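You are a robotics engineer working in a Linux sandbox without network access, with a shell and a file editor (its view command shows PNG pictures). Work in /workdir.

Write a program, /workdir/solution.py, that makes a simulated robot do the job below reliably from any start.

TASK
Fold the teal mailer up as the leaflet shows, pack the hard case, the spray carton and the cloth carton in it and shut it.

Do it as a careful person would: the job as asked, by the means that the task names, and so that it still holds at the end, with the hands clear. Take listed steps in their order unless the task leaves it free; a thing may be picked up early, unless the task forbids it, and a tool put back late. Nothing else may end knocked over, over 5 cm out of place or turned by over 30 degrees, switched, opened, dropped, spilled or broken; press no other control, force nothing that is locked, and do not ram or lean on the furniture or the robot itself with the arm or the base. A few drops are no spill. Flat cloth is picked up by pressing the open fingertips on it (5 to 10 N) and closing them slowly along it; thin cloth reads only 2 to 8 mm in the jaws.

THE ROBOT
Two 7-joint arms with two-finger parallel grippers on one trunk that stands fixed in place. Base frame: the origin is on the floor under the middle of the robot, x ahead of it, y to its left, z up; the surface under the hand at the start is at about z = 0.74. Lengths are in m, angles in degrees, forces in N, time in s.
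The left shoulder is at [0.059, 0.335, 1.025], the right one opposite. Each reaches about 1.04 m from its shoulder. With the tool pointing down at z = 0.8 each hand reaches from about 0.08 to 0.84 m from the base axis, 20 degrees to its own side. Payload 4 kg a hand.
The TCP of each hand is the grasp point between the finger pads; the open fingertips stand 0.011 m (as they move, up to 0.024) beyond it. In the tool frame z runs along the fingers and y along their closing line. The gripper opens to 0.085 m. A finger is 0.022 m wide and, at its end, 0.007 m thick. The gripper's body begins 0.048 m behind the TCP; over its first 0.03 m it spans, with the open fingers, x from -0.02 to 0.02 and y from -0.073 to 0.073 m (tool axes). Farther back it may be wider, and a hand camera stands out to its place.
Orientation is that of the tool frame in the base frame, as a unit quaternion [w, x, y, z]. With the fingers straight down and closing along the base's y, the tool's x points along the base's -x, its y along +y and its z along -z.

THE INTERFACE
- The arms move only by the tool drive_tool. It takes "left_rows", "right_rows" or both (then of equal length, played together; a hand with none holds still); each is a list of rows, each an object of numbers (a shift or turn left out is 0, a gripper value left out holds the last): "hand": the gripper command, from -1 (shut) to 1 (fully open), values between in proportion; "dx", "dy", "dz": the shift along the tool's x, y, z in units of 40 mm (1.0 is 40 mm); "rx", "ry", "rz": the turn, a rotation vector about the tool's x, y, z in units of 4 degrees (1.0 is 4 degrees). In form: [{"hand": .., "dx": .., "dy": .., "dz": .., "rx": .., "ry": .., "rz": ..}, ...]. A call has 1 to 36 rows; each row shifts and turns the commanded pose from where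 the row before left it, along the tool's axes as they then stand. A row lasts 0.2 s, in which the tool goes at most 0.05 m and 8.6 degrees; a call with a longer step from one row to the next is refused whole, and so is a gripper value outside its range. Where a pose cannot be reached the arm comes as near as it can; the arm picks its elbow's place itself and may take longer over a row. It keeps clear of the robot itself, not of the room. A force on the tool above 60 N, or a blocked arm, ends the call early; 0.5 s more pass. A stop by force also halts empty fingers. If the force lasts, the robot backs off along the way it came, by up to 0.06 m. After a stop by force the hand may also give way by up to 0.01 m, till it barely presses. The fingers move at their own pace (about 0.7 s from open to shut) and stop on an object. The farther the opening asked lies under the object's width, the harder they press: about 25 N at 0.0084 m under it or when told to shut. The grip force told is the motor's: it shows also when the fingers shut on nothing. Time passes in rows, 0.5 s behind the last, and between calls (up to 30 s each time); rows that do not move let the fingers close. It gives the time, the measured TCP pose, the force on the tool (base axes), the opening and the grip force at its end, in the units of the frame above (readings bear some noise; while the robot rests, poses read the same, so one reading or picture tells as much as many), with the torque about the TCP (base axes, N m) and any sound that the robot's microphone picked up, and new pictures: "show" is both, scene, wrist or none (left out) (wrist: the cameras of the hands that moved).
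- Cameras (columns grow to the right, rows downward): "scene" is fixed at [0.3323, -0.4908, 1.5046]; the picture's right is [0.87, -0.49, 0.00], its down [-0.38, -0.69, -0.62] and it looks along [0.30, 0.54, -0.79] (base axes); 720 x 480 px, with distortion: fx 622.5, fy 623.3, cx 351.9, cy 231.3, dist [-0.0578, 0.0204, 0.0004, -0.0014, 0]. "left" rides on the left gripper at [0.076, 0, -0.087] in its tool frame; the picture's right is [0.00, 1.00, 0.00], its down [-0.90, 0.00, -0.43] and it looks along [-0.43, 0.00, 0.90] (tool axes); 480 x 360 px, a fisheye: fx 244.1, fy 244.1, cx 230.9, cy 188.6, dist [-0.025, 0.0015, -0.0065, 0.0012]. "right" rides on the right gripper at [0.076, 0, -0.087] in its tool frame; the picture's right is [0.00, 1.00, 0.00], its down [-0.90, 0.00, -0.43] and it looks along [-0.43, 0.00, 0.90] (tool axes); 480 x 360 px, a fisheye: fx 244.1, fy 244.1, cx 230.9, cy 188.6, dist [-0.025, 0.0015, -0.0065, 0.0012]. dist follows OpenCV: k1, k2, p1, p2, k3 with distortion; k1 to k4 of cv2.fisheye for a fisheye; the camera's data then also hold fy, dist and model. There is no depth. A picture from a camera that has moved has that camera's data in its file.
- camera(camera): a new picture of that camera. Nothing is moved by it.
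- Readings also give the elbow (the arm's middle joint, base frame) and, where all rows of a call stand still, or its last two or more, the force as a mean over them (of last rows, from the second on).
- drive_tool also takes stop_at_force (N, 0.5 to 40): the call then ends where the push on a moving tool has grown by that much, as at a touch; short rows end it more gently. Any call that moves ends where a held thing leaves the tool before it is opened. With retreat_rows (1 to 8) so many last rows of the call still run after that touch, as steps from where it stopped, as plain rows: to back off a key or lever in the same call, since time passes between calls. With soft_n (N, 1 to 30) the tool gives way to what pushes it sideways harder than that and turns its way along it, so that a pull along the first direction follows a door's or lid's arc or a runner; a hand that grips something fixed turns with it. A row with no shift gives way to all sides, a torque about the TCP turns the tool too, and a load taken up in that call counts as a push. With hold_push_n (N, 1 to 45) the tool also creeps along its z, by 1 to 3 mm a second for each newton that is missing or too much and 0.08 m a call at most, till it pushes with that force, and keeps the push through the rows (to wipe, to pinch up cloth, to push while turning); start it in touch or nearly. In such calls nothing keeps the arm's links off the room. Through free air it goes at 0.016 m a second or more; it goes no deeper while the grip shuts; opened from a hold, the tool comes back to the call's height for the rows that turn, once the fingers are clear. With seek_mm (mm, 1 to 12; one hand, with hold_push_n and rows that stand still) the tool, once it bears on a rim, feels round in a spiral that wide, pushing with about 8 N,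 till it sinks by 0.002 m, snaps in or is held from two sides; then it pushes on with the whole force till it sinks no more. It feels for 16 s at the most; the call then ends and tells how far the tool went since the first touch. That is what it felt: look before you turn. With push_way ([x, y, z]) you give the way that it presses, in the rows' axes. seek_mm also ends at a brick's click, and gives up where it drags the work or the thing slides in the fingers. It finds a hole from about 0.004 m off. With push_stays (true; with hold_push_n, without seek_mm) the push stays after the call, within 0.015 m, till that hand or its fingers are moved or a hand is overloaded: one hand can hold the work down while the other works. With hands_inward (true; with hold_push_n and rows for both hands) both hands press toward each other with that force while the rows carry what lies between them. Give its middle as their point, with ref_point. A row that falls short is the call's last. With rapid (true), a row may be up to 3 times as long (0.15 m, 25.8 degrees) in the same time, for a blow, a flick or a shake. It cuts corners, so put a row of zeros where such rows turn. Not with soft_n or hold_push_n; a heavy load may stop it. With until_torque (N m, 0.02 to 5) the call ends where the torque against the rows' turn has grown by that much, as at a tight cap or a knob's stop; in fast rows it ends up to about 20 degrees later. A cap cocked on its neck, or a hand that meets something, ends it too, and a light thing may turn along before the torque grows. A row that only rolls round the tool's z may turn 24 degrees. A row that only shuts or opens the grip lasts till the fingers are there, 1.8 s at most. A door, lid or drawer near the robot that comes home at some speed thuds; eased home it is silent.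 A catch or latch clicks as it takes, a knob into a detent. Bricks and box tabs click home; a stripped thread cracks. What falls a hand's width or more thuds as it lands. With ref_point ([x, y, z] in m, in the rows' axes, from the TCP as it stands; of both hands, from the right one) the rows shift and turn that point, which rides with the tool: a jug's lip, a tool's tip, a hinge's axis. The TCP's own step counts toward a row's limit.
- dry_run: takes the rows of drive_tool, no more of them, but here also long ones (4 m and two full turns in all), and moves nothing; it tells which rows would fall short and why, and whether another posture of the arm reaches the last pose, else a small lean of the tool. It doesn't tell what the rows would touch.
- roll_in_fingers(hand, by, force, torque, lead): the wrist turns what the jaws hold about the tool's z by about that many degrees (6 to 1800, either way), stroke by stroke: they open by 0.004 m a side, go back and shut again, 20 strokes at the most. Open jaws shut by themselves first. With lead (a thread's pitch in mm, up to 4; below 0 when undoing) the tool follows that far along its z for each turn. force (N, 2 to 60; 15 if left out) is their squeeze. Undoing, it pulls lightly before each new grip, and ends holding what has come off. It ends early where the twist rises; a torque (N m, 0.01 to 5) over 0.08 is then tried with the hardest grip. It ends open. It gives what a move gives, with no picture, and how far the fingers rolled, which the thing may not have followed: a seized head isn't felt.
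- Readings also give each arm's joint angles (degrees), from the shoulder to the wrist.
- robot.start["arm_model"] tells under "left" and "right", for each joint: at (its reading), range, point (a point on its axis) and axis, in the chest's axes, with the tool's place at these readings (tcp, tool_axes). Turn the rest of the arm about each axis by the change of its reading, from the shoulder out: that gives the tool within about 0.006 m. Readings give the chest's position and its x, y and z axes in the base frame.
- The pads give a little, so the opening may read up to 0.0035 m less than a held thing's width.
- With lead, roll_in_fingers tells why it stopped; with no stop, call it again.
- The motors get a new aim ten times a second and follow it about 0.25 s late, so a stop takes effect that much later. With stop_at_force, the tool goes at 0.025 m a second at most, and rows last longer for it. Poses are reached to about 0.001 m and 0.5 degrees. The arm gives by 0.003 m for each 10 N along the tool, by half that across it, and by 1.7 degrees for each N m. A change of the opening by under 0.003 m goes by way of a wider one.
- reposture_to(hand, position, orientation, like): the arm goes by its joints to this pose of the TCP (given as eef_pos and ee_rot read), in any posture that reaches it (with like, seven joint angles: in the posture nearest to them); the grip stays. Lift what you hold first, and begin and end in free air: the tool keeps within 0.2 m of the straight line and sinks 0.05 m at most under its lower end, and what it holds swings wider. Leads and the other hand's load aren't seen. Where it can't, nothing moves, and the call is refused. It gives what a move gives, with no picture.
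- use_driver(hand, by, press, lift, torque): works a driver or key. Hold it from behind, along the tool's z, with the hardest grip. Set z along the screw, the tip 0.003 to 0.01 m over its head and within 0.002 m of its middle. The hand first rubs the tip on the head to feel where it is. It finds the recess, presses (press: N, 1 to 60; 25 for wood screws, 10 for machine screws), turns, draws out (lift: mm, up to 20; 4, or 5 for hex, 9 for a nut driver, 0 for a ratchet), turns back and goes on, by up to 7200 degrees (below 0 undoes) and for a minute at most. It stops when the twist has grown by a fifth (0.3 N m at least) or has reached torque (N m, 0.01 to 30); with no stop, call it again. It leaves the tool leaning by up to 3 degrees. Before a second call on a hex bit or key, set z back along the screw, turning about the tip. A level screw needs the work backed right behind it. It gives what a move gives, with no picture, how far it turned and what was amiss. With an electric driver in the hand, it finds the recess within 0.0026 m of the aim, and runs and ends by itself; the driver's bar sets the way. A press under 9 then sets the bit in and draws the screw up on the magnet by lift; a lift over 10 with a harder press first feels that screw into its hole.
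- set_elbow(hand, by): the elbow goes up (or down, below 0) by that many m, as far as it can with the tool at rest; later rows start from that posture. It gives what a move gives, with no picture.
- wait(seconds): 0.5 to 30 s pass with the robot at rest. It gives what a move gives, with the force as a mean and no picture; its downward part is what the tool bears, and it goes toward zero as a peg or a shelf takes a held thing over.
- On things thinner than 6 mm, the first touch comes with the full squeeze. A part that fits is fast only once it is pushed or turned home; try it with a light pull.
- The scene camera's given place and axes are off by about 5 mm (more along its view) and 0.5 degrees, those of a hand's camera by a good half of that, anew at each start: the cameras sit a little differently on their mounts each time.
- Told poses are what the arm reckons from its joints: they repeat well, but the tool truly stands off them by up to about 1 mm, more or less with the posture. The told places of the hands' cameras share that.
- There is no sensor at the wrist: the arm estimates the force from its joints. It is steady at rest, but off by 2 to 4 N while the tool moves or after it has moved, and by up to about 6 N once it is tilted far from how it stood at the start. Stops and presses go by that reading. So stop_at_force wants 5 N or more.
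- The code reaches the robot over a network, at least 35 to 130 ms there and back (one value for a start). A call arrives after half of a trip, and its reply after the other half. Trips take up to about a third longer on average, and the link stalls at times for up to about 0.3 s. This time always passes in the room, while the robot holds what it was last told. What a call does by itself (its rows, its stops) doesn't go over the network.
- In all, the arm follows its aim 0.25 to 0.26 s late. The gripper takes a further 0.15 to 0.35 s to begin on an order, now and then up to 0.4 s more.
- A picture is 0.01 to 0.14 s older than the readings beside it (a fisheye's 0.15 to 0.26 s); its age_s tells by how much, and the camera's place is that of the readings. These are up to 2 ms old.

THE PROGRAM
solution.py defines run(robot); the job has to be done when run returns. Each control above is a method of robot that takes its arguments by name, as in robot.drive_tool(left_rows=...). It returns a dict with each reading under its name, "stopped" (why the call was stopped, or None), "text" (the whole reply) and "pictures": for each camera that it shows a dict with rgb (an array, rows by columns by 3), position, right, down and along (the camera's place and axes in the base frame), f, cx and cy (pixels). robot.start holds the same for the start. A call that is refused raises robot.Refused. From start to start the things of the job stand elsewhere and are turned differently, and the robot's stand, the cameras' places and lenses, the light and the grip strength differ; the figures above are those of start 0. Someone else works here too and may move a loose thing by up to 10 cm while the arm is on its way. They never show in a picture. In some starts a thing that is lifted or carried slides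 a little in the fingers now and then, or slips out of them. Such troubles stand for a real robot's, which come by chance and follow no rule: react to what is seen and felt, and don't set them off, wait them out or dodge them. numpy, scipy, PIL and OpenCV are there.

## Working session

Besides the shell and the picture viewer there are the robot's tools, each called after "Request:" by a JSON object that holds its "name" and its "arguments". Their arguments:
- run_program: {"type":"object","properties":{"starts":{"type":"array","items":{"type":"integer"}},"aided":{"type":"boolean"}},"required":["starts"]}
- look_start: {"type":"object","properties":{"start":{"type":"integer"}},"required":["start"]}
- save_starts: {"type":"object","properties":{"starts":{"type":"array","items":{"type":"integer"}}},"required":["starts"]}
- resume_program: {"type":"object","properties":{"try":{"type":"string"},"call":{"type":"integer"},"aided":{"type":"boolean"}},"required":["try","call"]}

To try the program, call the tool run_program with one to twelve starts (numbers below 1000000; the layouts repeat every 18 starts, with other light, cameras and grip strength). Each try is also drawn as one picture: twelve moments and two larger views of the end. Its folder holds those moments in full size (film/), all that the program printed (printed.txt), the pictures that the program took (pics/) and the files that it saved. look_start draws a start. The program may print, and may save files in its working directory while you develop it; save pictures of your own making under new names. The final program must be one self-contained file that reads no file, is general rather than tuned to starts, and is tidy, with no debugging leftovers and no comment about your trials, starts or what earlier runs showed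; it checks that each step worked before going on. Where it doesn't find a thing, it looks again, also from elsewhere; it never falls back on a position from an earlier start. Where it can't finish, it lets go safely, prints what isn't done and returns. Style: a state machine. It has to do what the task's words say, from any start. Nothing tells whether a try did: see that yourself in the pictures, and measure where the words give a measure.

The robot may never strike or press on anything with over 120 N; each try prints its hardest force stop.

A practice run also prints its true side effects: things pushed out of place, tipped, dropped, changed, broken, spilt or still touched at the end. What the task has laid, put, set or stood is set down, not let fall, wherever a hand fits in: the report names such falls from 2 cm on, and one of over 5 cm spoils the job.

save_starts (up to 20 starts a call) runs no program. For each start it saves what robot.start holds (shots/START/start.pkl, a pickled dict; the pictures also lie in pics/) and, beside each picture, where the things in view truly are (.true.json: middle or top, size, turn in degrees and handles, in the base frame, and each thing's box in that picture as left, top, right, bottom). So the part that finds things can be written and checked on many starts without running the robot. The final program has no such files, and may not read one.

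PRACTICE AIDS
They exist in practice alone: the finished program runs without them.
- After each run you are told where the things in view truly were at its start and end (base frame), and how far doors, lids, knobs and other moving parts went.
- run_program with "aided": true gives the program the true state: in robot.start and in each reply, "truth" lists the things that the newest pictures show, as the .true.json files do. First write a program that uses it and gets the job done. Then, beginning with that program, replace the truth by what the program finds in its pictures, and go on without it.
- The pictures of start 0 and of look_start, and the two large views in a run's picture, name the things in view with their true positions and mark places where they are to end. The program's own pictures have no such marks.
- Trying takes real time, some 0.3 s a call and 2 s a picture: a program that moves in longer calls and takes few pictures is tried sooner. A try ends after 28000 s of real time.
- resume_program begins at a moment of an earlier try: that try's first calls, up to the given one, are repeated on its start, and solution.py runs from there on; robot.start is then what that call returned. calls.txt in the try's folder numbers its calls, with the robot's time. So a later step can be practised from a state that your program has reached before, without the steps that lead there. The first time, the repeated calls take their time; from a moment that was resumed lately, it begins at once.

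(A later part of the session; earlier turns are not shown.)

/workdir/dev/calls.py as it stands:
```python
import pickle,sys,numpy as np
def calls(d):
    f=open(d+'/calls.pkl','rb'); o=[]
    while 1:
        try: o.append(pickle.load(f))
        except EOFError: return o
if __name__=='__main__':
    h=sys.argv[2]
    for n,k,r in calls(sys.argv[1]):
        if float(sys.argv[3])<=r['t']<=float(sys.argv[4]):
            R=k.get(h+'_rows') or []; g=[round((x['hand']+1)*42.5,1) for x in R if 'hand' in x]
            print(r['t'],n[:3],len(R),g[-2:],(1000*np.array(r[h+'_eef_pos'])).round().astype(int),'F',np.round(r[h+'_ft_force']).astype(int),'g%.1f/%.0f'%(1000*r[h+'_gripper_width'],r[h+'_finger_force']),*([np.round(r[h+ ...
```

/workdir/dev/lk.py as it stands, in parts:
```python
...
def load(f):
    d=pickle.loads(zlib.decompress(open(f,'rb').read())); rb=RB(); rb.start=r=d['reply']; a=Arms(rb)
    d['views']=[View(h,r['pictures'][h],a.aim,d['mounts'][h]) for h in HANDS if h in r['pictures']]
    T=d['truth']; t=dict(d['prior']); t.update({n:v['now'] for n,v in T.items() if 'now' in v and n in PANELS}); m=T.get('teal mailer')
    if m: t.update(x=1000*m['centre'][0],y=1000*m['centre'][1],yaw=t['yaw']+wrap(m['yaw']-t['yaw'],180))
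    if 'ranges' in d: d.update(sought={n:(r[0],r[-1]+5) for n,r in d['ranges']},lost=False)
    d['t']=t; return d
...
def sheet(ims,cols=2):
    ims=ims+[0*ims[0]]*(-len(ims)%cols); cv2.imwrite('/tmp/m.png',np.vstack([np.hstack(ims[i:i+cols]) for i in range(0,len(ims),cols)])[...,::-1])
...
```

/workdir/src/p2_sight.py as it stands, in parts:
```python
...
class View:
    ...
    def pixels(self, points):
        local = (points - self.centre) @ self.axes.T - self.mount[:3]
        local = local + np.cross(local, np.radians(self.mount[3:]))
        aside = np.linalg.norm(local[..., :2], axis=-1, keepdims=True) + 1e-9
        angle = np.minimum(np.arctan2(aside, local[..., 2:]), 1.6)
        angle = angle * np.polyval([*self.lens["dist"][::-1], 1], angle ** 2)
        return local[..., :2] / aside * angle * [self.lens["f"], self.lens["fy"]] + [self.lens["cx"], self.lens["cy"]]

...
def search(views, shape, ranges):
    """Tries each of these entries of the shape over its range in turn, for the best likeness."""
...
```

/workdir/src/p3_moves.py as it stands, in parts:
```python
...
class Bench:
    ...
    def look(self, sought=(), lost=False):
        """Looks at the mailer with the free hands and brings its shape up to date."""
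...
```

Request:
{"name": "run_program", "arguments": {"starts": [26,31,32,33,38,41,47,52]}}

```text
start 26: the program ran to its end; ended at 288 s after 136 calls; force stops 0; side effects: none; picture: runs/064_start26/film.png
truly, at the start (base frame, m): teal mailer middle [0.54, 0.03, 0.741], turned 85.0 degrees; hard case middle [0.525, 0.355, 0.757], turned -43.0 degrees; teal mailer inside top [0.536, 0.03, 0.743], turned 85.0 degrees; spray carton middle [0.367, -0.225, 0.751], turned -17.0 degrees; cloth carton middle [0.38, -0.148, 0.749], turned 149.0 degrees; teal mailer right inner wall middle [0.558, 0.233, 0.741], turned to 0.0 degrees (shut 90.0, open 0.0); teal mailer right wall top middle [0.555, 0.199, 0.741], turned to 0.0 degrees (shut 90.0, open 0.0); teal mailer right outer wall middle [0.552, 0.164, 0.741], turned to -0.0 degrees (shut 90.0, open 0.0); teal mailer right back ear middle [0.465, 0.162, 0.741], turned to 0.0 degrees (shut 90.0, open 0.0); teal mailer right front ear middle [0.637, 0.147, 0.741], turned to -0.0 degrees (shut 90.0, open 0.0); teal mailer left inner wall middle [0.523, -0.174, 0.741], turned to 0.0 degrees (shut 90.0, open 0.0); teal mailer left wall top middle [0.526, -0.14, 0.741], turned to 0.0 degrees (shut 90.0, open 0.0); teal mailer left outer wall middle [0.529, -0.105, 0.741], turned to -0.0 degrees (shut 90.0, open 0.0); teal mailer right lid wing middle [0.376, 0.16, 0.741], turned to 0.0 degrees (shut 90.0, open 0.0); hand nut middle [0.523, -0.49, 0.878], turned -90.0 degrees; teal mailer left back ear middle [0.443, -0.087, 0.741], turned to 0.0 degrees (shut 90.0, open 0.0)
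truly, at the end (base frame, m): teal mailer middle [0.468, -0.021, 0.742], turned -2.0 degrees; hard case middle [0.525, 0.355, 0.757], turned -43.0 degrees; teal mailer inside top [0.468, -0.017, 0.743], turned -2.0 degrees; spray carton middle [0.365, -0.347, 0.751], turned -91.0 degrees; cloth carton middle [0.401, -0.32, 0.762], turned 179.0 degrees; hand nut middle [0.523, -0.49, 0.878], turned -90.0 degrees; clamp flange middle [0.523, -0.49, 0.859], turned -90.0 degrees; new wheel middle [0.523, -0.49, 0.84], turned -90.0 degrees; polishing wheel middle [0.523, -0.49, 0.812], turned -90.0 degrees; roughing wheel middle [0.523, -0.49, 0.784], turned -90.0 degrees; worn wheel middle [0.578, -0.345, 0.754], turned -50.0 degrees; teal mailer tuck flap middle [0.478, 0.236, 0.742], turned to -0.0 degrees (shut 90.0, open 0.0); teal mailer front wall middle [0.464, -0.109, 0.742], turned to 0.0 degrees (shut 90.0, open 0.0); teal mailer lid middle [0.475, 0.153, 0.742], turned to 0.0 degrees (shut 90.0, open 0.0); teal mailer left front ear middle [0.339, -0.103, 0.742], turned to 0.2 degrees (shut 90.0, open 0.0); teal mailer left lid wing middle [0.36, 0.158, 0.742], turned to 0.0 degrees (shut 90.0, open 0.0)
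truly, parts that move: teal mailer right inner wall turns from 90 (shut) to 0 (open) degrees: 0 at the start, 0 to 0 on the way, 0 at the end; teal mailer right wall top turns from 90 (shut) to 0 (open) degrees: 0 at the start, 0 to 0 on the way, 0 at the end; teal mailer right outer wall turns from 90 (shut) to 0 (open) degrees: -0 at the start, -0 to -0 on the way, -0 at the end; teal mailer right back ear turns from 90 (shut) to 0 (open) degrees: 0 at the start, 0 to 0 on the way, 0 at the end; teal mailer right front ear turns from 90 (shut) to 0 (open) degrees: -0 at the start, -0 to -0 on the way, 0 at the end; teal mailer left inner wall turns from 90 (shut) to 0 (open) degrees: 0 at the start, 0 to 0 on the way, 0 at the end; teal mailer left wall top turns from 90 (shut) to 0 (open) degrees: 0 at the start, 0 to 0.1 on the way, 0.1 at the end; teal mailer left outer wall turns from 90 (shut) to 0 (open) degrees: -0 at the start, -0 to -0 on the way, 0 at the end
Trouble while laying the blank straight: the fingers met something on their way to the cloth carton
Trouble while laying the blank straight: the fingers met something on their way to the cloth carton
Trouble while laying the blank straight: the fingers met something on their way to the cloth carton
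Trouble while laying the blank straight: the fingers met something on their way to the cloth carton
Trouble while laying the blank straight: the fingers met something on their way to the cloth carton
Trouble while laying the blank straight: the fingers met something on their way to the cloth carton
Trouble while laying the blank straight: the fingers met something on their way to the cloth carton
Not done: laying the blank straight; creasing the back wall; raising the front wall; standing the back wall up; folding the left ears in; folding the

start 31: the program ran to its end; ended at 880 s after 302 calls; force stops 0; side effects: none; picture: runs/064_start31/film.png
truly, at the start (base frame, m): teal mailer middle [0.484, 0.073, 0.741], turned -61.0 degrees; hard case middle [0.417, 0.334, 0.757], turned 170.0 degrees; teal mailer inside top [0.488, 0.075, 0.743], turned -61.0 degrees; spray carton middle [0.382, -0.279, 0.751], turned 108.0 degrees; cloth carton middle [0.366, -0.147, 0.749], turned -139.0 degrees; teal mailer right inner wall middle [0.584, -0.105, 0.741], turned to 0.0 degrees (shut 90.0, open 0.0); teal mailer right wall top middle [0.567, -0.075, 0.741], turned to 0.0 degrees (shut 90.0, open 0.0); teal mailer right front ear middle [0.47, -0.078, 0.741], turned to -0.0 degrees (shut 90.0, open 0.0); teal mailer right outer wall middle [0.55, -0.045, 0.741], turned to -0.0 degrees (shut 90.0, open 0.0); teal mailer right back ear middle [0.621, 0.006, 0.741], turned to 0.0 degrees (shut 90.0, open 0.0); worn wheel middle [0.578, -0.345, 0.754], turned -50.0 degrees; teal mailer front wall middle [0.408, 0.03, 0.741], turned to 0.0 degrees (shut 90.0, open 0.0); teal mailer left back ear middle [0.499, 0.224, 0.741], turned to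 0.0 degrees (shut 90.0, open 0.0); teal mailer left wall top middle [0.402, 0.221, 0.741], turned to 0.0 degrees (shut 90.0, open 0.0); teal mailer left inner wall middle [0.385, 0.251, 0.741], turned to 0.0 degrees (shut 90.0, open 0.0); teal mailer left outer wall middle [0.419, 0.191, 0.741], turned to -0.0 degrees (shut 90.0, open 0.0)
truly, at the end (base frame, m): teal mailer right wall top middle [0.463, -0.117, 0.805], turned to 88.4 degrees (shut 90.0, open 0.0); teal mailer left wall top middle [0.472, 0.083, 0.804], turned to 90.6 degrees (shut 90.0, open 0.0); teal mailer right outer wall middle [0.463, -0.12, 0.773], turned to 89.6 degrees (shut 90.0, open 0.0); teal mailer right lid wing middle [0.464, -0.107, 0.779], turned to 94.6 degrees (shut 90.0, open 0.0); teal mailer right inner wall middle [0.463, -0.113, 0.774], turned to 90.9 degrees (shut 90.0, open 0.0); teal mailer left lid wing middle [0.473, 0.074, 0.779], turned to 92.6 degrees (shut 90.0, open 0.0); teal mailer left outer wall middle [0.472, 0.087, 0.773], turned to 89.6 degrees (shut 90.0, open 0.0); teal mailer left inner wall middle [0.472, 0.079, 0.773], turned to 88.7 degrees (shut 90.0, open 0.0); teal mailer lid middle [0.468, -0.017, 0.802], turned to 91.2 degrees (shut 90.0, open 0.0); teal mailer front wall middle [0.409, -0.014, 0.773], turned to 85.4 degrees (shut 90.0, open 0.0); hand nut middle [0.523, -0.49, 0.878], turned -90.0 degrees; teal mailer tuck flap middle [0.414, -0.014, 0.772], turned to 88.3 degrees (shut 90.0, open 0.0); clamp flange middle [0.523, -0.49, 0.859], turned -90.0 degrees; teal mailer back wall middle [0.523, -0.019, 0.773], turned to 91.2 degrees (shut 90.0, open 0.0); worn wheel middle [0.578, -0.345, 0.754], turned -50.0 degrees; new wheel middle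 [0.523, -0.49, 0.84], turned -90.0 degrees
truly, parts that move: teal mailer right inner wall turns from 90 (shut) to 0 (open) degrees: 0 at the start, 0 to 109.5 on the way, 90.9 at the end; teal mailer right wall top turns from 90 (shut) to 0 (open) degrees: 0 at the start, 0 to 99.2 on the way, 88.4 at the end; teal mailer right front ear turns from 90 (shut) to 0 (open) degrees: -0 at the start, -1.8 to 152.5 on the way, 89.6 at the end; teal mailer right outer wall turns from 90 (shut) to 0 (open) degrees: -0 at the start, -0 to 90.4 on the way, 89.6 at the end; teal mailer right back ear turns from 90 (shut) to 0 (open) degrees: 0 at the start, -77.4 to 158.4 on the way, 89.5 at the end; teal mailer front wall turns from 90 (shut) to 0 (open) degrees: 0 at the start, -3.3 to 89.8 on the way, 85.4 at the end; teal mailer left back ear turns from 90 (shut) to 0 (open) degrees: 0 at the start, -77.4 to 156.3 on the way, 90 at the end; teal mailer left wall top turns from 90 (shut) to 0 (open) degrees: 0 at the start, -0.6 to 99 on the way, 90.6 at the end
The mailer is folded, packed and shut.

start 32: the program ran to its end; ended at 1079 s after 357 calls; force stops 0; side effects: none; picture: runs/064_start32/film.png
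truly, at the start (base frame, m): teal mailer middle [0.525, 0.166, 0.741], turned -78.0 degrees; hard case middle [0.482, 0.447, 0.757], turned 176.0 degrees; teal mailer inside top [0.529, 0.167, 0.743], turned -78.0 degrees; spray carton middle [0.42, -0.156, 0.751], turned -73.0 degrees; cloth carton middle [0.614, -0.135, 0.749], turned -151.0 degrees; teal mailer left wall top middle [0.49, 0.332, 0.741], turned to 0.0 degrees (shut 90.0, open 0.0); teal mailer left inner wall middle [0.483, 0.366, 0.741], turned to 0.0 degrees (shut 90.0, open 0.0); teal mailer left outer wall middle [0.497, 0.298, 0.741], turned to -0.0 degrees (shut 90.0, open 0.0); teal mailer left back ear middle [0.584, 0.306, 0.741], turned to 0.0 degrees (shut 90.0, open 0.0); teal mailer right front ear middle [0.465, 0.026, 0.741], turned to -0.0 degrees (shut 90.0, open 0.0); teal mailer right inner wall middle [0.566, -0.034, 0.741], turned to 0.0 degrees (shut 90.0, open 0.0); teal mailer right wall top middle [0.559, -0.001, 0.741], turned to 0.0 degrees (shut 90.0, open 0.0); teal mailer right outer wall middle [0.552, 0.034, 0.741], turned to -0.0 degrees (shut 90.0, open 0.0); teal mailer left front ear middle [0.415, 0.271, 0.741], turned to -0.0 degrees (shut 90.0, open 0.0); teal mailer left lid wing middle [0.673, 0.314, 0.741], turned to 0.0 degrees (shut 90.0, open 0.0); teal mailer back wall middle [0.611, 0.184, 0.741], turned to -0.0 degrees (shut 90.0, open 0.0)
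truly, at the end (base frame, m): teal mailer middle [0.486, -0.009, 0.741], turned -89.0 degrees; spray carton middle [0.464, -0.048, 0.754], turned -90.0 degrees; cloth carton middle [0.457, 0.036, 0.752], turned 92.0 degrees; teal mailer right lid wing middle [0.484, -0.1, 0.817], turned to 92.8 degrees (shut 90.0, open 0.0); teal mailer left lid wing middle [0.481, 0.081, 0.817], turned to 94.2 degrees (shut 90.0, open 0.0); teal mailer right wall top middle [0.488, -0.109, 0.805], turned to 88.9 degrees (shut 90.0, open 0.0); teal mailer left wall top middle [0.484, 0.091, 0.804], turned to 90.7 degrees (shut 90.0, open 0.0); teal mailer tuck flap middle [0.424, -0.01, 0.861], turned to 47.0 degrees (shut 90.0, open 0.0); teal mailer right outer wall middle [0.488, -0.113, 0.773], turned to 89.6 degrees (shut 90.0, open 0.0); teal mailer left outer wall middle [0.484, 0.094, 0.773], turned to 89.6 degrees (shut 90.0, open 0.0); teal mailer lid middle [0.496, -0.009, 0.836], turned to 53.9 degrees (shut 90.0, open 0.0); hand nut middle [0.573, -0.44, 0.878], turned -90.0 degrees; clamp flange middle [0.573, -0.44, 0.859], turned -90.0 degrees; teal mailer front wall middle [0.43, -0.01, 0.773], turned to 91.2 degrees (shut 90.0, open 0.0); new wheel middle [0.573, -0.44, 0.84], turned -90.0 degrees; teal mailer back wall middle [0.542, -0.008, 0.773], turned to 91.2 degrees (shut 90.0, open 0.0)
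truly, parts that move: teal mailer left wall top turns from 90 (shut) to 0 (open) degrees: 0 at the start, -0.7 to 98.3 on the way, 90.7 at the end; teal mailer left inner wall turns from 90 (shut) to 0 (open) degrees: 0 at the start, 0 to 99 on the way, 88.7 at the end; teal mailer left outer wall turns from 90 (shut) to 0 (open) degrees: -0 at the start, -1.3 to 90.4 on the way, 89.6 at the end; teal mailer left back ear turns from 90 (shut) to 0 (open) degrees: 0 at the start, -77.3 to 157.7 on the way, 89.5 at the end; teal mailer right front ear turns from 90 (shut) to 0 (open) degrees: -0 at the start, -1.1 to 152.8 on the way, 89.5 at the end; teal mailer right inner wall turns from 90 (shut) to 0 (open) degrees: 0 at the start, 0 to 99.6 on the way, 90.4 at the end; teal mailer right wall top turns from 90 (shut) to 0 (open) degrees: 0 at the start, 0 to 99.1 on the way, 88.9 at the end; teal mailer right outer wall turns from 90 (shut) to 0 (open) degrees: -0 at the start, -0 to 90.4 on the way, 89.6 at the end
Not done: shutting the lid

start 33: the program ran to its end; ended at 826 s after 283 calls; force stops 0; side effects: none; picture: runs/064_start33/film.png
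truly, at the start (base frame, m): teal mailer middle [0.518, 0.019, 0.741], turned -92.0 degrees; hard case middle [0.465, 0.401, 0.757], turned -91.0 degrees; teal mailer inside top [0.522, 0.019, 0.743], turned -92.0 degrees; spray carton middle [0.447, -0.331, 0.751], turned -74.0 degrees; cloth carton middle [0.811, -0.143, 0.749], turned 75.0 degrees; teal mailer right inner wall middle [0.51, -0.185, 0.741], turned to 0.0 degrees (shut 90.0, open 0.0); teal mailer right wall top middle [0.511, -0.15, 0.741], turned to 0.0 degrees (shut 90.0, open 0.0); teal mailer right outer wall middle [0.513, -0.115, 0.741], turned to -0.0 degrees (shut 90.0, open 0.0); teal mailer right front ear middle [0.427, -0.102, 0.741], turned to -0.0 degrees (shut 90.0, open 0.0); teal mailer right back ear middle [0.6, -0.109, 0.741], turned to 0.0 degrees (shut 90.0, open 0.0); teal mailer left inner wall middle [0.526, 0.223, 0.741], turned to 0.0 degrees (shut 90.0, open 0.0); teal mailer left wall top middle [0.525, 0.189, 0.741], turned to 0.0 degrees (shut 90.0, open 0.0); teal mailer left outer wall middle [0.523, 0.154, 0.741], turned to -0.0 degrees (shut 90.0, open 0.0); teal mailer left front ear middle [0.436, 0.148, 0.741], turned to -0.0 degrees (shut 90.0, open 0.0); hand nut middle [0.623, -0.49, 0.878], turned -90.0 degrees; teal mailer right lid wing middle [0.688, -0.103, 0.741], turned to 0.0 degrees (shut 90.0, open 0.0)
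truly, at the end (base frame, m): teal mailer right wall top middle [0.476, -0.12, 0.805], turned to 89.5 degrees (shut 90.0, open 0.0); teal mailer left wall top middle [0.488, 0.08, 0.804], turned to 91.5 degrees (shut 90.0, open 0.0); teal mailer right lid wing middle [0.477, -0.111, 0.779], turned to 92.4 degrees (shut 90.0, open 0.0); teal mailer right outer wall middle [0.475, -0.124, 0.773], turned to 89.6 degrees (shut 90.0, open 0.0); teal mailer right inner wall middle [0.476, -0.116, 0.774], turned to 89.9 degrees (shut 90.0, open 0.0); teal mailer left lid wing middle [0.488, 0.071, 0.779], turned to 91.4 degrees (shut 90.0, open 0.0); teal mailer left outer wall middle [0.488, 0.083, 0.773], turned to 89.6 degrees (shut 90.0, open 0.0); teal mailer left inner wall middle [0.488, 0.076, 0.773], turned to 87.8 degrees (shut 90.0, open 0.0); teal mailer lid middle [0.482, -0.02, 0.802], turned to 91.2 degrees (shut 90.0, open 0.0); teal mailer front wall middle [0.424, -0.017, 0.773], turned to 87.0 degrees (shut 90.0, open 0.0); teal mailer tuck flap middle [0.428, -0.017, 0.772], turned to 88.4 degrees (shut 90.0, open 0.0); teal mailer back wall middle [0.537, -0.024, 0.773], turned to 91.2 degrees (shut 90.0, open 0.0); hand nut middle [0.623, -0.49, 0.878], turned -90.0 degrees; clamp flange middle [0.623, -0.49, 0.859], turned -90.0 degrees; new wheel middle [0.623, -0.49, 0.84], turned -90.0 degrees; worn wheel middle [0.678, -0.345, 0.754], turned -50.0 degrees
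truly, parts that move: teal mailer right inner wall turns from 90 (shut) to 0 (open) degrees: 0 at the start, 0 to 99.5 on the way, 89.9 at the end; teal mailer right wall top turns from 90 (shut) to 0 (open) degrees: 0 at the start, 0 to 99 on the way, 89.5 at the end; teal mailer right outer wall turns from 90 (shut) to 0 (open) degrees: -0 at the start, -0 to 90.4 on the way, 89.6 at the end; teal mailer right front ear turns from 90 (shut) to 0 (open) degrees: -0 at the start, -2.6 to 151.5 on the way, 89.5 at the end; teal mailer right back ear turns from 90 (shut) to 0 (open) degrees: 0 at the start, -77.9 to 154.2 on the way, 89.5 at the end; teal mailer left inner wall turns from 90 (shut) to 0 (open) degrees: 0 at the start, -0.5 to 97 on the way, 87.8 at the end; teal mailer left wall top turns from 90 (shut) to 0 (open) degrees: 0 at the start, -0.8 to 99 on the way, 91.5 at the end; teal mailer left outer wall turns from 90 (shut) to 0 (open) degrees: -0 at the start, -2.9 to 90.4 on the way, 89.6 at the end
The mailer is folded, packed and shut.

start 38: the program ran to its end; ended at 869 s after 305 calls; force stops 0; side effects: none; picture: runs/064_start38/film.png
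truly, at the start (base frame, m): teal mailer middle [0.383, 0.068, 0.741], turned -86.0 degrees; hard case middle [0.608, 0.383, 0.757], turned -149.0 degrees; teal mailer inside top [0.387, 0.068, 0.743], turned -86.0 degrees; spray carton middle [0.363, -0.259, 0.751], turned 55.0 degrees; cloth carton middle [0.557, -0.214, 0.749], turned 37.0 degrees; teal mailer left lid wing middle [0.55, 0.194, 0.741], turned to 0.0 degrees (shut 90.0, open 0.0); teal mailer left back ear middle [0.462, 0.198, 0.741], turned to 0.0 degrees (shut 90.0, open 0.0); teal mailer right inner wall middle [0.396, -0.135, 0.741], turned to 0.0 degrees (shut 90.0, open 0.0); worn wheel middle [0.578, -0.345, 0.754], turned -50.0 degrees; hand nut middle [0.523, -0.49, 0.878], turned -90.0 degrees; teal mailer right wall top middle [0.394, -0.101, 0.741], turned to 0.0 degrees (shut 90.0, open 0.0); teal mailer left inner wall middle [0.37, 0.272, 0.741], turned to 0.0 degrees (shut 90.0, open 0.0); clamp flange middle [0.523, -0.49, 0.859], turned -90.0 degrees; teal mailer right back ear middle [0.478, -0.051, 0.741], turned to 0.0 degrees (shut 90.0, open 0.0); teal mailer left wall top middle [0.372, 0.238, 0.741], turned to 0.0 degrees (shut 90.0, open 0.0); teal mailer left outer wall middle [0.375, 0.203, 0.741], turned to -0.0 degrees (shut 90.0, open 0.0)
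truly, at the end (base frame, m): teal mailer right wall top middle [0.455, -0.121, 0.805], turned to 89.9 degrees (shut 90.0, open 0.0); teal mailer left wall top middle [0.469, 0.079, 0.804], turned to 90.7 degrees (shut 90.0, open 0.0); teal mailer right lid wing middle [0.456, -0.112, 0.779], turned to 91.3 degrees (shut 90.0, open 0.0); teal mailer right outer wall middle [0.454, -0.124, 0.773], turned to 89.6 degrees (shut 90.0, open 0.0); teal mailer right inner wall middle [0.455, -0.117, 0.774], turned to 89.5 degrees (shut 90.0, open 0.0); teal mailer left lid wing middle [0.469, 0.07, 0.779], turned to 91.5 degrees (shut 90.0, open 0.0); teal mailer left outer wall middle [0.469, 0.082, 0.773], turned to 89.6 degrees (shut 90.0, open 0.0); teal mailer left inner wall middle [0.468, 0.075, 0.773], turned to 88.6 degrees (shut 90.0, open 0.0); teal mailer lid middle [0.462, -0.021, 0.802], turned to 91.2 degrees (shut 90.0, open 0.0); teal mailer front wall middle [0.403, -0.017, 0.773], turned to 86.0 degrees (shut 90.0, open 0.0); teal mailer tuck flap middle [0.408, -0.017, 0.772], turned to 88.3 degrees (shut 90.0, open 0.0); hand nut middle [0.523, -0.49, 0.878], turned -90.0 degrees; clamp flange middle [0.523, -0.49, 0.859], turned -90.0 degrees; teal mailer back wall middle [0.517, -0.025, 0.773], turned to 91.2 degrees (shut 90.0, open 0.0); worn wheel middle [0.578, -0.345, 0.754], turned -50.0 degrees; new wheel middle [0.523, -0.49, 0.84], turned -90.0 degrees
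truly, parts that move: teal mailer left lid wing turns from 90 (shut) to 0 (open) degrees: 0 at the start, 0 to 158.9 on the way, 91.5 at the end; teal mailer left back ear turns from 90 (shut) to 0 (open) degrees: 0 at the start, -77.7 to 157 on the way, 89.5 at the end; teal mailer right inner wall turns from 90 (shut) to 0 (open) degrees: 0 at the start, 0 to 99.4 on the way, 89.5 at the end; teal mailer right wall top turns from 90 (shut) to 0 (open) degrees: 0 at the start, 0 to 98.8 on the way, 89.9 at the end; teal mailer left inner wall turns from 90 (shut) to 0 (open) degrees: 0 at the start, 0 to 99.2 on the way, 88.6 at the end; teal mailer right back ear turns from 90 (shut) to 0 (open) degrees: 0 at the start, -77.7 to 154.5 on the way, 89.5 at the end; teal mailer left wall top turns from 90 (shut) to 0 (open) degrees: 0 at the start, -0.7 to 99.1 on the way, 90.7 at the end; teal mailer left outer wall turns from 90 (shut) to 0 (open) degrees: -0 at the start, -2.2 to 90.4 on the way, 89.6 at the end
The mailer is folded, packed and shut.

start 41: the program ran to its end; ended at 859 s after 296 calls; force stops 0; side effects: none; picture: runs/064_start41/film.png
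truly, at the start (base frame, m): teal mailer middle [0.579, 0.064, 0.741], turned -109.0 degrees; hard case middle [0.646, 0.355, 0.757], turned 3.0 degrees; teal mailer inside top [0.583, 0.063, 0.743], turned -109.0 degrees; spray carton middle [0.446, -0.168, 0.751], turned -41.0 degrees; cloth carton middle [0.551, -0.232, 0.749], turned -42.0 degrees; teal mailer right inner wall middle [0.513, -0.129, 0.741], turned to 0.0 degrees (shut 90.0, open 0.0); teal mailer left front ear middle [0.538, 0.211, 0.741], turned to -0.0 degrees (shut 90.0, open 0.0); hand nut middle [0.623, -0.49, 0.878], turned -90.0 degrees; teal mailer right wall top middle [0.524, -0.096, 0.741], turned to 0.0 degrees (shut 90.0, open 0.0); clamp flange middle [0.623, -0.49, 0.859], turned -90.0 degrees; teal mailer front wall middle [0.496, 0.093, 0.741], turned to 0.0 degrees (shut 90.0, open 0.0); teal mailer left outer wall middle [0.623, 0.192, 0.741], turned to -0.0 degrees (shut 90.0, open 0.0); teal mailer right outer wall middle [0.535, -0.063, 0.741], turned to -0.0 degrees (shut 90.0, open 0.0); teal mailer left wall top middle [0.635, 0.225, 0.741], turned to 0.0 degrees (shut 90.0, open 0.0); new wheel middle [0.623, -0.49, 0.84], turned -90.0 degrees; teal mailer left inner wall middle [0.646, 0.257, 0.741], turned to 0.0 degrees (shut 90.0, open 0.0)
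truly, at the end (base frame, m): teal mailer right wall top middle [0.472, -0.119, 0.805], turned to 89.0 degrees (shut 90.0, open 0.0); teal mailer left wall top middle [0.488, 0.081, 0.805], turned to 89.9 degrees (shut 90.0, open 0.0); teal mailer right outer wall middle [0.472, -0.122, 0.773], turned to 89.6 degrees (shut 90.0, open 0.0); teal mailer right lid wing middle [0.474, -0.11, 0.779], turned to 93.5 degrees (shut 90.0, open 0.0); teal mailer right inner wall middle [0.473, -0.115, 0.774], turned to 90.3 degrees (shut 90.0, open 0.0); teal mailer left lid wing middle [0.488, 0.071, 0.779], turned to 92.6 degrees (shut 90.0, open 0.0); teal mailer left outer wall middle [0.488, 0.084, 0.773], turned to 89.6 degrees (shut 90.0, open 0.0); teal mailer left inner wall middle [0.488, 0.077, 0.774], turned to 89.5 degrees (shut 90.0, open 0.0); teal mailer lid middle [0.48, -0.019, 0.802], turned to 91.2 degrees (shut 90.0, open 0.0); teal mailer front wall middle [0.422, -0.015, 0.773], turned to 86.4 degrees (shut 90.0, open 0.0); teal mailer tuck flap middle [0.426, -0.015, 0.772], turned to 88.3 degrees (shut 90.0, open 0.0); teal mailer back wall middle [0.536, -0.024, 0.773], turned to 91.2 degrees (shut 90.0, open 0.0); hand nut middle [0.623, -0.49, 0.878], turned -90.0 degrees; clamp flange middle [0.623, -0.49, 0.859], turned -90.0 degrees; new wheel middle [0.623, -0.49, 0.84], turned -90.0 degrees; worn wheel middle [0.678, -0.345, 0.754], turned -50.0 degrees
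truly, parts that move: teal mailer right inner wall turns from 90 (shut) to 0 (open) degrees: 0 at the start, 0 to 100.8 on the way, 90.3 at the end; teal mailer left front ear turns from 90 (shut) to 0 (open) degrees: -0 at the start, -0 to 151.4 on the way, 89.5 at the end; teal mailer right wall top turns from 90 (shut) to 0 (open) degrees: 0 at the start, 0 to 99.2 on the way, 89 at the end; teal mailer front wall turns from 90 (shut) to 0 (open) degrees: 0 at the start, -3.3 to 89.7 on the way, 86.4 at the end; teal mailer left outer wall turns from 90 (shut) to 0 (open) degrees: -0 at the start, -1.6 to 90.4 on the way, 89.6 at the end; teal mailer right outer wall turns from 90 (shut) to 0 (open) degrees: -0 at the start, -0 to 90.4 on the way, 89.6 at the end; teal mailer left wall top turns from 90 (shut) to 0 (open) degrees: 0 at the start, -0.7 to 99 on the way, 89.9 at the end; teal mailer left inner wall turns from 90 (shut) to 0 (open) degrees: 0 at the start, 0 to 99.7 on the way, 89.5 at the end
The mailer is folded, packed and shut.

start 47: the program ran to its end; ended at 936 s after 315 calls; force stops 0; side effects: none; picture: runs/064_start47/film.png
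truly, at the start (base frame, m): teal mailer middle [0.516, 0.104, 0.741], turned -63.0 degrees; hard case middle [0.606, 0.43, 0.757], turned 59.0 degrees; teal mailer inside top [0.52, 0.106, 0.743], turned -63.0 degrees; spray carton middle [0.443, -0.209, 0.751], turned 22.0 degrees; cloth carton middle [0.707, -0.139, 0.749], turned 101.0 degrees; teal mailer left wall top middle [0.439, 0.255, 0.741], turned to 0.0 degrees (shut 90.0, open 0.0); teal mailer left outer wall middle [0.455, 0.224, 0.741], turned to -0.0 degrees (shut 90.0, open 0.0); teal mailer left inner wall middle [0.423, 0.286, 0.741], turned to 0.0 degrees (shut 90.0, open 0.0); teal mailer left back ear middle [0.536, 0.255, 0.741], turned to 0.0 degrees (shut 90.0, open 0.0); teal mailer left front ear middle [0.382, 0.176, 0.741], turned to -0.0 degrees (shut 90.0, open 0.0); teal mailer left lid wing middle [0.619, 0.287, 0.741], turned to 0.0 degrees (shut 90.0, open 0.0); teal mailer back wall middle [0.595, 0.145, 0.741], turned to -0.0 degrees (shut 90.0, open 0.0); teal mailer front wall middle [0.438, 0.064, 0.741], turned to 0.0 degrees (shut 90.0, open 0.0); teal mailer lid middle [0.671, 0.184, 0.741], turned to -0.0 degrees (shut 90.0, open 0.0); hand nut middle [0.573, -0.44, 0.878], turned -90.0 degrees; teal mailer right front ear middle [0.496, -0.046, 0.741], turned to -0.0 degrees (shut 90.0, open 0.0)
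truly, at the end (base frame, m): teal mailer right wall top middle [0.456, -0.104, 0.805], turned to 83.0 degrees (shut 90.0, open 0.0); teal mailer left wall top middle [0.469, 0.096, 0.805], turned to 88.0 degrees (shut 90.0, open 0.0); teal mailer right lid wing middle [0.457, -0.095, 0.779], turned to 91.1 degrees (shut 90.0, open 0.0); teal mailer right outer wall middle [0.456, -0.107, 0.773], turned to 89.6 degrees (shut 90.0, open 0.0); teal mailer right inner wall middle [0.456, -0.1, 0.774], turned to 96.3 degrees (shut 90.0, open 0.0); teal mailer left outer wall middle [0.469, 0.099, 0.773], turned to 89.6 degrees (shut 90.0, open 0.0); teal mailer left lid wing middle [0.469, 0.086, 0.779], turned to 93.7 degrees (shut 90.0, open 0.0); teal mailer left inner wall middle [0.469, 0.092, 0.774], turned to 91.3 degrees (shut 90.0, open 0.0); teal mailer lid middle [0.463, -0.004, 0.802], turned to 91.2 degrees (shut 90.0, open 0.0); hand nut middle [0.573, -0.44, 0.878], turned -90.0 degrees; teal mailer front wall middle [0.404, 0.0, 0.773], turned to 85.6 degrees (shut 90.0, open 0.0); teal mailer tuck flap middle [0.409, 0.0, 0.772], turned to 88.3 degrees (shut 90.0, open 0.0); clamp flange middle [0.573, -0.44, 0.859], turned -90.0 degrees; teal mailer back wall middle [0.518, -0.008, 0.773], turned to 91.2 degrees (shut 90.0, open 0.0); new wheel middle [0.573, -0.44, 0.84], turned -90.0 degrees; polishing wheel middle [0.573, -0.44, 0.812], turned -90.0 degrees
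truly, parts that move: teal mailer left wall top turns from 90 (shut) to 0 (open) degrees: 0 at the start, -0.7 to 99.1 on the way, 88 at the end; teal mailer left outer wall turns from 90 (shut) to 0 (open) degrees: -0 at the start, -1.2 to 90.4 on the way, 89.6 at the end; teal mailer left inner wall turns from 90 (shut) to 0 (open) degrees: 0 at the start, 0 to 96.4 on the way, 91.3 at the end; teal mailer left back ear turns from 90 (shut) to 0 (open) degrees: 0 at the start, -77.3 to 156.8 on the way, 89.5 at the end; teal mailer left front ear turns from 90 (shut) to 0 (open) degrees: -0 at the start, -0 to 152.7 on the way, 89.5 at the end; teal mailer left lid wing turns from 90 (shut) to 0 (open) degrees: 0 at the start, 0 to 158.9 on the way, 93.7 at the end; teal mailer back wall turns from 90 (shut) to 0 (open) degrees: -0 at the start, -0.4 to 161.9 on the way, 91.2 at the end; teal mailer front wall turns from 90 (shut) to 0 (open) degrees: 0 at the start, -3.2 to 89.8 on the way, 85.6 at the end
Trouble while laying the blank straight: the spray carton is not where it was
Trouble while packing the spray carton: the spray carton is not in the fingers
The mailer is folded, packed and shut.

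start 52: the program ran to its end; ended at 978 s after 340 calls; force stops 1, the hardest at 67 N; side effects: none; picture: runs/064_start52/film.png
truly, at the start (base frame, m): teal mailer middle [0.515, 0.161, 0.741], turned 143.0 degrees; hard case middle [0.468, 0.368, 0.757], turned 6.0 degrees; teal mailer inside top [0.513, 0.158, 0.743], turned 143.0 degrees; spray carton middle [0.383, -0.205, 0.751], turned -109.0 degrees; cloth carton middle [0.503, -0.199, 0.749], turned -42.0 degrees; teal mailer left lid wing middle [0.504, -0.048, 0.741], turned to 0.0 degrees (shut 90.0, open 0.0); teal mailer left back ear middle [0.564, 0.017, 0.741], turned to 0.0 degrees (shut 90.0, open 0.0); worn wheel middle [0.578, -0.345, 0.754], turned -50.0 degrees; teal mailer tuck flap middle [0.362, -0.046, 0.741], turned to -0.0 degrees (shut 90.0, open 0.0); teal mailer lid middle [0.411, 0.021, 0.741], turned to -0.0 degrees (shut 90.0, open 0.0); teal mailer right front ear middle [0.466, 0.305, 0.741], turned to -0.0 degrees (shut 90.0, open 0.0); hand nut middle [0.523, -0.49, 0.878], turned -90.0 degrees; clamp flange middle [0.523, -0.49, 0.859], turned -90.0 degrees; teal mailer front wall middle [0.567, 0.232, 0.741], turned to 0.0 degrees (shut 90.0, open 0.0); teal mailer left inner wall middle [0.679, 0.039, 0.741], turned to 0.0 degrees (shut 90.0, open 0.0); teal mailer left wall top middle [0.652, 0.06, 0.741], turned to 0.0 degrees (shut 90.0, open 0.0)
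truly, at the end (base frame, m): teal mailer right wall top middle [0.454, -0.13, 0.805], turned to 89.0 degrees (shut 90.0, open 0.0); teal mailer left wall top middle [0.47, 0.069, 0.805], turned to 90.1 degrees (shut 90.0, open 0.0); teal mailer right outer wall middle [0.454, -0.134, 0.773], turned to 89.6 degrees (shut 90.0, open 0.0); teal mailer right lid wing middle [0.455, -0.12, 0.779], turned to 94.6 degrees (shut 90.0, open 0.0); teal mailer right inner wall middle [0.454, -0.127, 0.774], turned to 90.4 degrees (shut 90.0, open 0.0); teal mailer left lid wing middle [0.47, 0.061, 0.779], turned to 90.2 degrees (shut 90.0, open 0.0); teal mailer left outer wall middle [0.47, 0.073, 0.773], turned to 89.6 degrees (shut 90.0, open 0.0); teal mailer left inner wall middle [0.469, 0.066, 0.774], turned to 89.2 degrees (shut 90.0, open 0.0); teal mailer lid middle [0.462, -0.03, 0.802], turned to 91.2 degrees (shut 90.0, open 0.0); hand nut middle [0.523, -0.49, 0.878], turned -90.0 degrees; teal mailer front wall middle [0.404, -0.026, 0.773], turned to 87.7 degrees (shut 90.0, open 0.0); clamp flange middle [0.523, -0.49, 0.859], turned -90.0 degrees; teal mailer tuck flap middle [0.408, -0.026, 0.772], turned to 88.4 degrees (shut 90.0, open 0.0); teal mailer back wall middle [0.517, -0.035, 0.773], turned to 91.2 degrees (shut 90.0, open 0.0); new wheel middle [0.523, -0.49, 0.84], turned -90.0 degrees; worn wheel middle [0.578, -0.345, 0.754], turned -50.0 degrees
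truly, parts that move: teal mailer left lid wing turns from 90 (shut) to 0 (open) degrees: 0 at the start, 0 to 158.2 on the way, 90.2 at the end; teal mailer left back ear turns from 90 (shut) to 0 (open) degrees: 0 at the start, -77.5 to 151.4 on the way, 89.5 at the end; teal mailer tuck flap turns from 90 (shut) to 0 (open) degrees: -0 at the start, -0 to 122.2 on the way, 88.4 at the end; teal mailer lid turns from 90 (shut) to 0 (open) degrees: -0 at the start, -60.4 to 91.2 on the way, 91.2 at the end; teal mailer right front ear turns from 90 (shut) to 0 (open) degrees: -0 at the start, -2.8 to 152.1 on the way, 89.5 at the end; teal mailer front wall turns from 90 (shut) to 0 (open) degrees: 0 at the start, -3.1 to 89.8 on the way, 87.7 at the end; teal mailer left inner wall turns from 90 (shut) to 0 (open) degrees: 0 at the start, 0 to 98.7 on the way, 89.2 at the end; teal mailer left wall top turns from 90 (shut) to 0 (open) degrees: 0 at the start, -0.6 to 98.9 on the way, 90.1 at the end
Trouble while locking the left side: stopped in row 7 (right hand): the force on the tool passed its limit at 67 N (the readings are from after the st
The mailer is folded, packed and shut.
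```

```bash
cd /workdir; head -22 runs/064_start26/log.txt | cut -c1-120; python3 dev/calls.py runs/064_start26 right 40 100 | cut -c1-150 | head -32; ls runs/064_start26/*.pkz | tr '\n' ' '; cat dev/it.py; python3 dev/it.py runs/064_start26/look0[23].pkz
```

```text
== t0 finding the things
survey q0.98 E300.5 M40
== t21 laying the blank straight
  clearance inf
  spray carton s0.75 [ 366.5 -224.   163. ]
  clearance inf
  cloth carton s0.77 [ 379.5 -148.   149. ]
repose right 0.5 29 True slide
unmoved q0.70 [1.  0.7 0. ]
== t85 laying the blank straight
  clearance inf
  cloth carton s0.58 [ 395.5 -319.    -3. ]
  clearance inf
  cloth carton s0.55 [ 397.5 -320.     1. ]
Trouble while laying the blank straight: the fingers met something on their way to the cloth carton
== t118 laying the blank straight
  clearance inf
  cloth carton s0.55 [ 396.5 -319.    -3. ]
  clearance inf
  cloth carton s0.54 [ 397.5 -319.    -1. ]
Trouble while laying the blank straight: the fingers met something on their way to the cloth carton
== t142 laying the blank straight
40.0 dri 6 [32.2] [ 365 -345  868] F [1 0 1] g32.0/0  
42.8 dri 9 [85.0] [ 360 -267  938] F [ 1 -1  0] g84.8/0  
45.2 dri 9 [] [ 355 -188 1010] F [1 0 0] g84.8/0  
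46.6 dri 4 [] [ 355 -188  838] F [0 0 1] g84.8/0  
47.6 dri 2 [] [ 355 -188  838] F [0 0 1] g84.8/0  
49.0 dri 3 [] [ 377 -151  797] F [0 0 0] g84.8/0  
50.8 dri 6 [] [ 378 -151  768] F [ 0 -1  2] g84.8/0  
52.5 dri 2 [54.0] [ 377 -151  768] F [-1 -2  3] g64.3/32  
54.8 dri 7 [] [ 395 -324  813] F [ 1 -1  0] g64.3/31  
56.7 dri 9 [] [ 394 -324  790] F [ 1 -1  2] g64.3/32  stopped in row 7 (right hand): the force
58.9 dri 6 [68.3] [ 395 -323  880] F [2 0 0] g68.5/0  
61.2 dri 0 [] [ 395 -324  880] F [ 1 -1  1] g68.5/0  
63.0 dri 0 [] [ 395 -324  880] F [ 2 -1  1] g68.5/0  
64.3 dri 3 [] [ 395 -324 1010] F [1 1 0] g68.5/0  
67.3 rep 0 [] [ 602 -150 1009] F [ 0 -1  1] g68.5/0  
68.8 dri 4 [0.0] [ 602 -150  851] F [0 0 1] g0.0/25  
69.8 dri 2 [] [ 602 -150  852] F [0 1 1] g0.0/24  
77.8 dri 36 [] [ 415 -168  764] F [ 4 -2  7] g0.0/24  
84.6 dri 31 [] [292 -92 895] F [ 1 -1  1] g0.0/24  
85.9 dri 0 [] [292 -92 894] F [ 1 -1  1] g0.0/24  
92.5 rep 0 [] [292 -92 894] F [ 0 -1  0] g0.0/25  
95.7 dri 13 [] [ 502 -181 1083] F [0 0 0] g0.0/24  
99.0 dri 12 [] [ 466 -140 1083] F [-1 -1  0] g0.0/25  
runs/064_start26/look01.pkz runs/064_start26/look02.pkz runs/064_start26/look03.pkz runs/064_start26/look04.pkz runs/064_start26/look05.pkz runs/064_start26/look06.pkz runs/064_start26/look07.pkz runs/064_start26/look08.pkz runs/064_start26/look09.pkz runs/064_start26/look10.pkz runs/064_start26/look11.pkz runs/064_start26/look12.pkz runs/064_start26/look13.pkz runs/064_start26/look14.pkz runs/064_start26/look15.pkz runs/064_start26/look16.pkz """it.py pkz... : item dumps with tint"""
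from lk import *
ims=[]
for f in sys.argv[1:]:
    d=load(f); n=d['item']; t=d['truth'].get(n); box=len(d['views'])>1
    for v in d['views']:
        im=np.ascontiguousarray(v.lens['rgb']).copy(); T=((v.tint_in_box if box else v.tint)[n]*200+55*v.clear).astype(np.uint8)[...,None].repeat(3,2)
        c=v.pixels(1000*np.array(t['centre'])); x0,y0=np.clip(c-[120,90],0,[240,180]).astype(int)
        ims+=[cv2.resize(a[y0:y0+180,x0:x0+240],(320,240)) for a in (im,T)]
sheet(ims,4)Traceback (most recent call last):
  File "/workdir/dev/it.py", line 8, in <module>
    c=v.pixels(1000*np.array(t['centre'])); x0,y0=np.clip(c-[120,90],0,[240,180]).astype(int)
                             ~^^^^^^^^^^
TypeError: 'NoneType' object is not subscriptable
```

View /tmp/m.png

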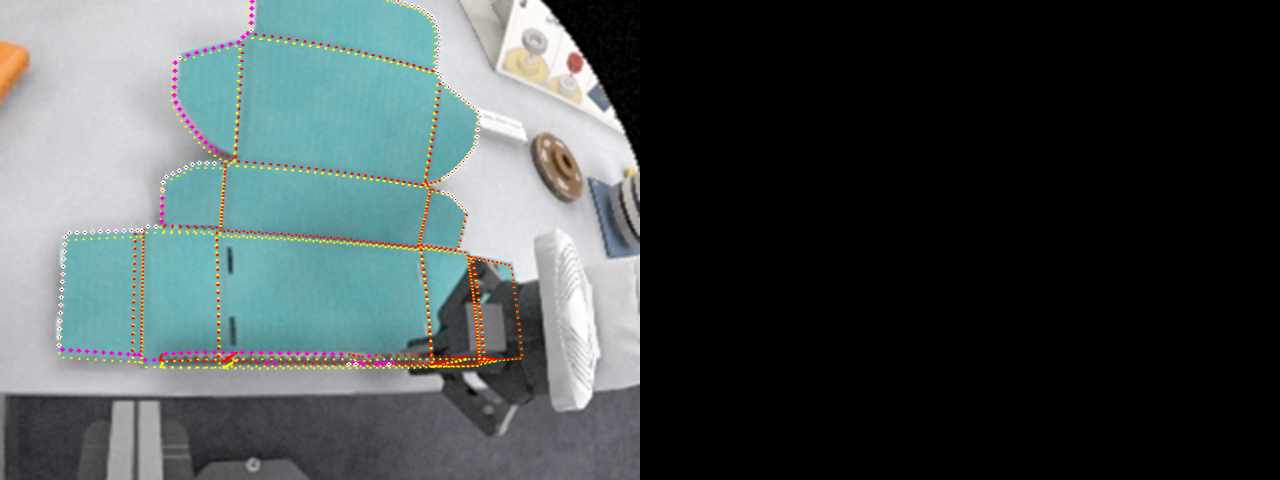

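```bash
cd /workdir && sed -n "/lid's left wing/,\$p" runs/064_start32/log.txt | grep -v '^==\|clearance\|unmoved\|repose' | cut -c1-110 | head -50; sed -n "/shutting/,\$p" runs/064_start31/log.txt | cut -c1-100; python3 - <<'E'
import sys; sys.path[:0]=['/workdir/dev']
from lk import *
import re
L=open('/workdir/runs/064_start32/log.txt').read(); n=int(re.search(r'shutting.*?look(\d+)',L,re.S)[1])
ims=[]
for k in (n-1,n):
    d=load(f'/workdir/runs/064_start32/look{k}.pkz')
    for v in d['views']:
        c=v.pixels(np.array([d['prior']['x'],d['prior']['y'],800.])); x0,y0=np.clip(c-[110,82],0,[260,195]).astype(int)
        ims.append(cv2.resize((255*(v.lens['rgb'][y0:y0+165,x0:x0+220]/255.)**.7).astype(np.uint8),(440,330),interpolation=cv2.INTER_CUBIC))
sheet(ims)
E
```

```text
look16 t615 q0.75 LLW96
look17 t639 q0.86 L0 x458 y-1
look18 t672 q0.80 RLW94
  tuck pinched R e[0,0,0] g2.7 
  tuck bent R e[0,3,5] g3.1 
look19 t714 q0.65 BW85 L-28 TF63
  hard case s0.89 [480.5 447.  176. ]
look21 t749 q0.56 FW91
  hard case s0.81 [2.  5.  0.6]
  pushed R e[0,0,6] g0.0 
look23 t775 q0.65 
  hard case s0.83 [ 2.2 28.  -0.4]
  spray carton s0.80 [ 418.5 -296.    90. ]
look26 t806 q0.69 
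  spray carton s0.73 [ 36.9 -21.3   0.6]
  cloth carton s0.83 [ 663.5 -180.     1. ]
look29 t840 q0.67 
  cloth carton s0.68 [-42.2 -26.6  -1.5]
  hard case s0.83 [ 2.2 28.  -0.5]
  lid L e[1,0,5] g0.0 
  lid L e[1,1,5] g0.0 R e[1,1,0] g45.2 
  lid L e[1,0,5] g0.0 R e[-1,3,8] g48.3 
  lid L e[1,1,5] g0.0 
  lid L e[1,1,5] g0.0 R e[-1,3,7] g73.1 
  front pushed L e[1,-3,0] g0.0 R e[-1,3,7] g73.1 
look32 t900 q0.54 BW90 L56 TF90 x464
  lid L e[0,0,5] g0.0 
  lid L e[1,1,4] g0.0 
  lid L e[1,1,4] g0.0 
  lid L e[0,1,4] g0.0 
  lid L e[0,1,4] g0.0 R e[-1,5,6] g72.8 
  front pushed L e[0,-5,0] g0.0 R e[-1,5,6] g72.8 
look33 t955 q0.61 x472 y-4 yaw-88
  lid L e[0,0,5] g0.0 
  lid L e[0,1,5] g0.0 
  lid L e[0,1,5] g0.0 
  lid L e[0,1,5] g0.0 
  lid L e[0,1,5] g0.0 R e[-1,5,6] g73.1 
  front pushed L e[0,-3,1] g0.0 R e[-1,5,6] g73.1 
look34 t1018 q0.59 x481 y-6
  lid L e[-1,1,5] g0.0 
  lid L e[-1,1,4] g0.0 
  lid L e[-1,1,4] g0.0 R e[0,1,1] g56.4 
  lid L e[-1,1,4] g0.0 
  lid L e[-1,1,4] g0.0 R e[-1,4,6] g72.4 
  front pushed L e[-1,-2,1] g0.0 R e[-1,4,7] g72.1 
look35 t1074 q0.58 x486 y-8
Not done: shutting the lid
== t825 shutting the lid
  lid L e[0,0,5] g0.0 
  lid L e[0,0,5] g0.0 
  lid L e[0,0,5] g0.0 R e[0,0,2] g43.2 
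  lid L e[0,0,5] g0.0 R e[1,2,0] g71.1 
  lid L e[0,0,5] g0.0 R e[1,0,1] g71.1 
  front pushed R e[1,2,1] g71.1 
look32 t880 q0.67 FW88 BW90 L80 TF88 x470 y-17 yaw-92
The mailer is folded, packed and shut.
```

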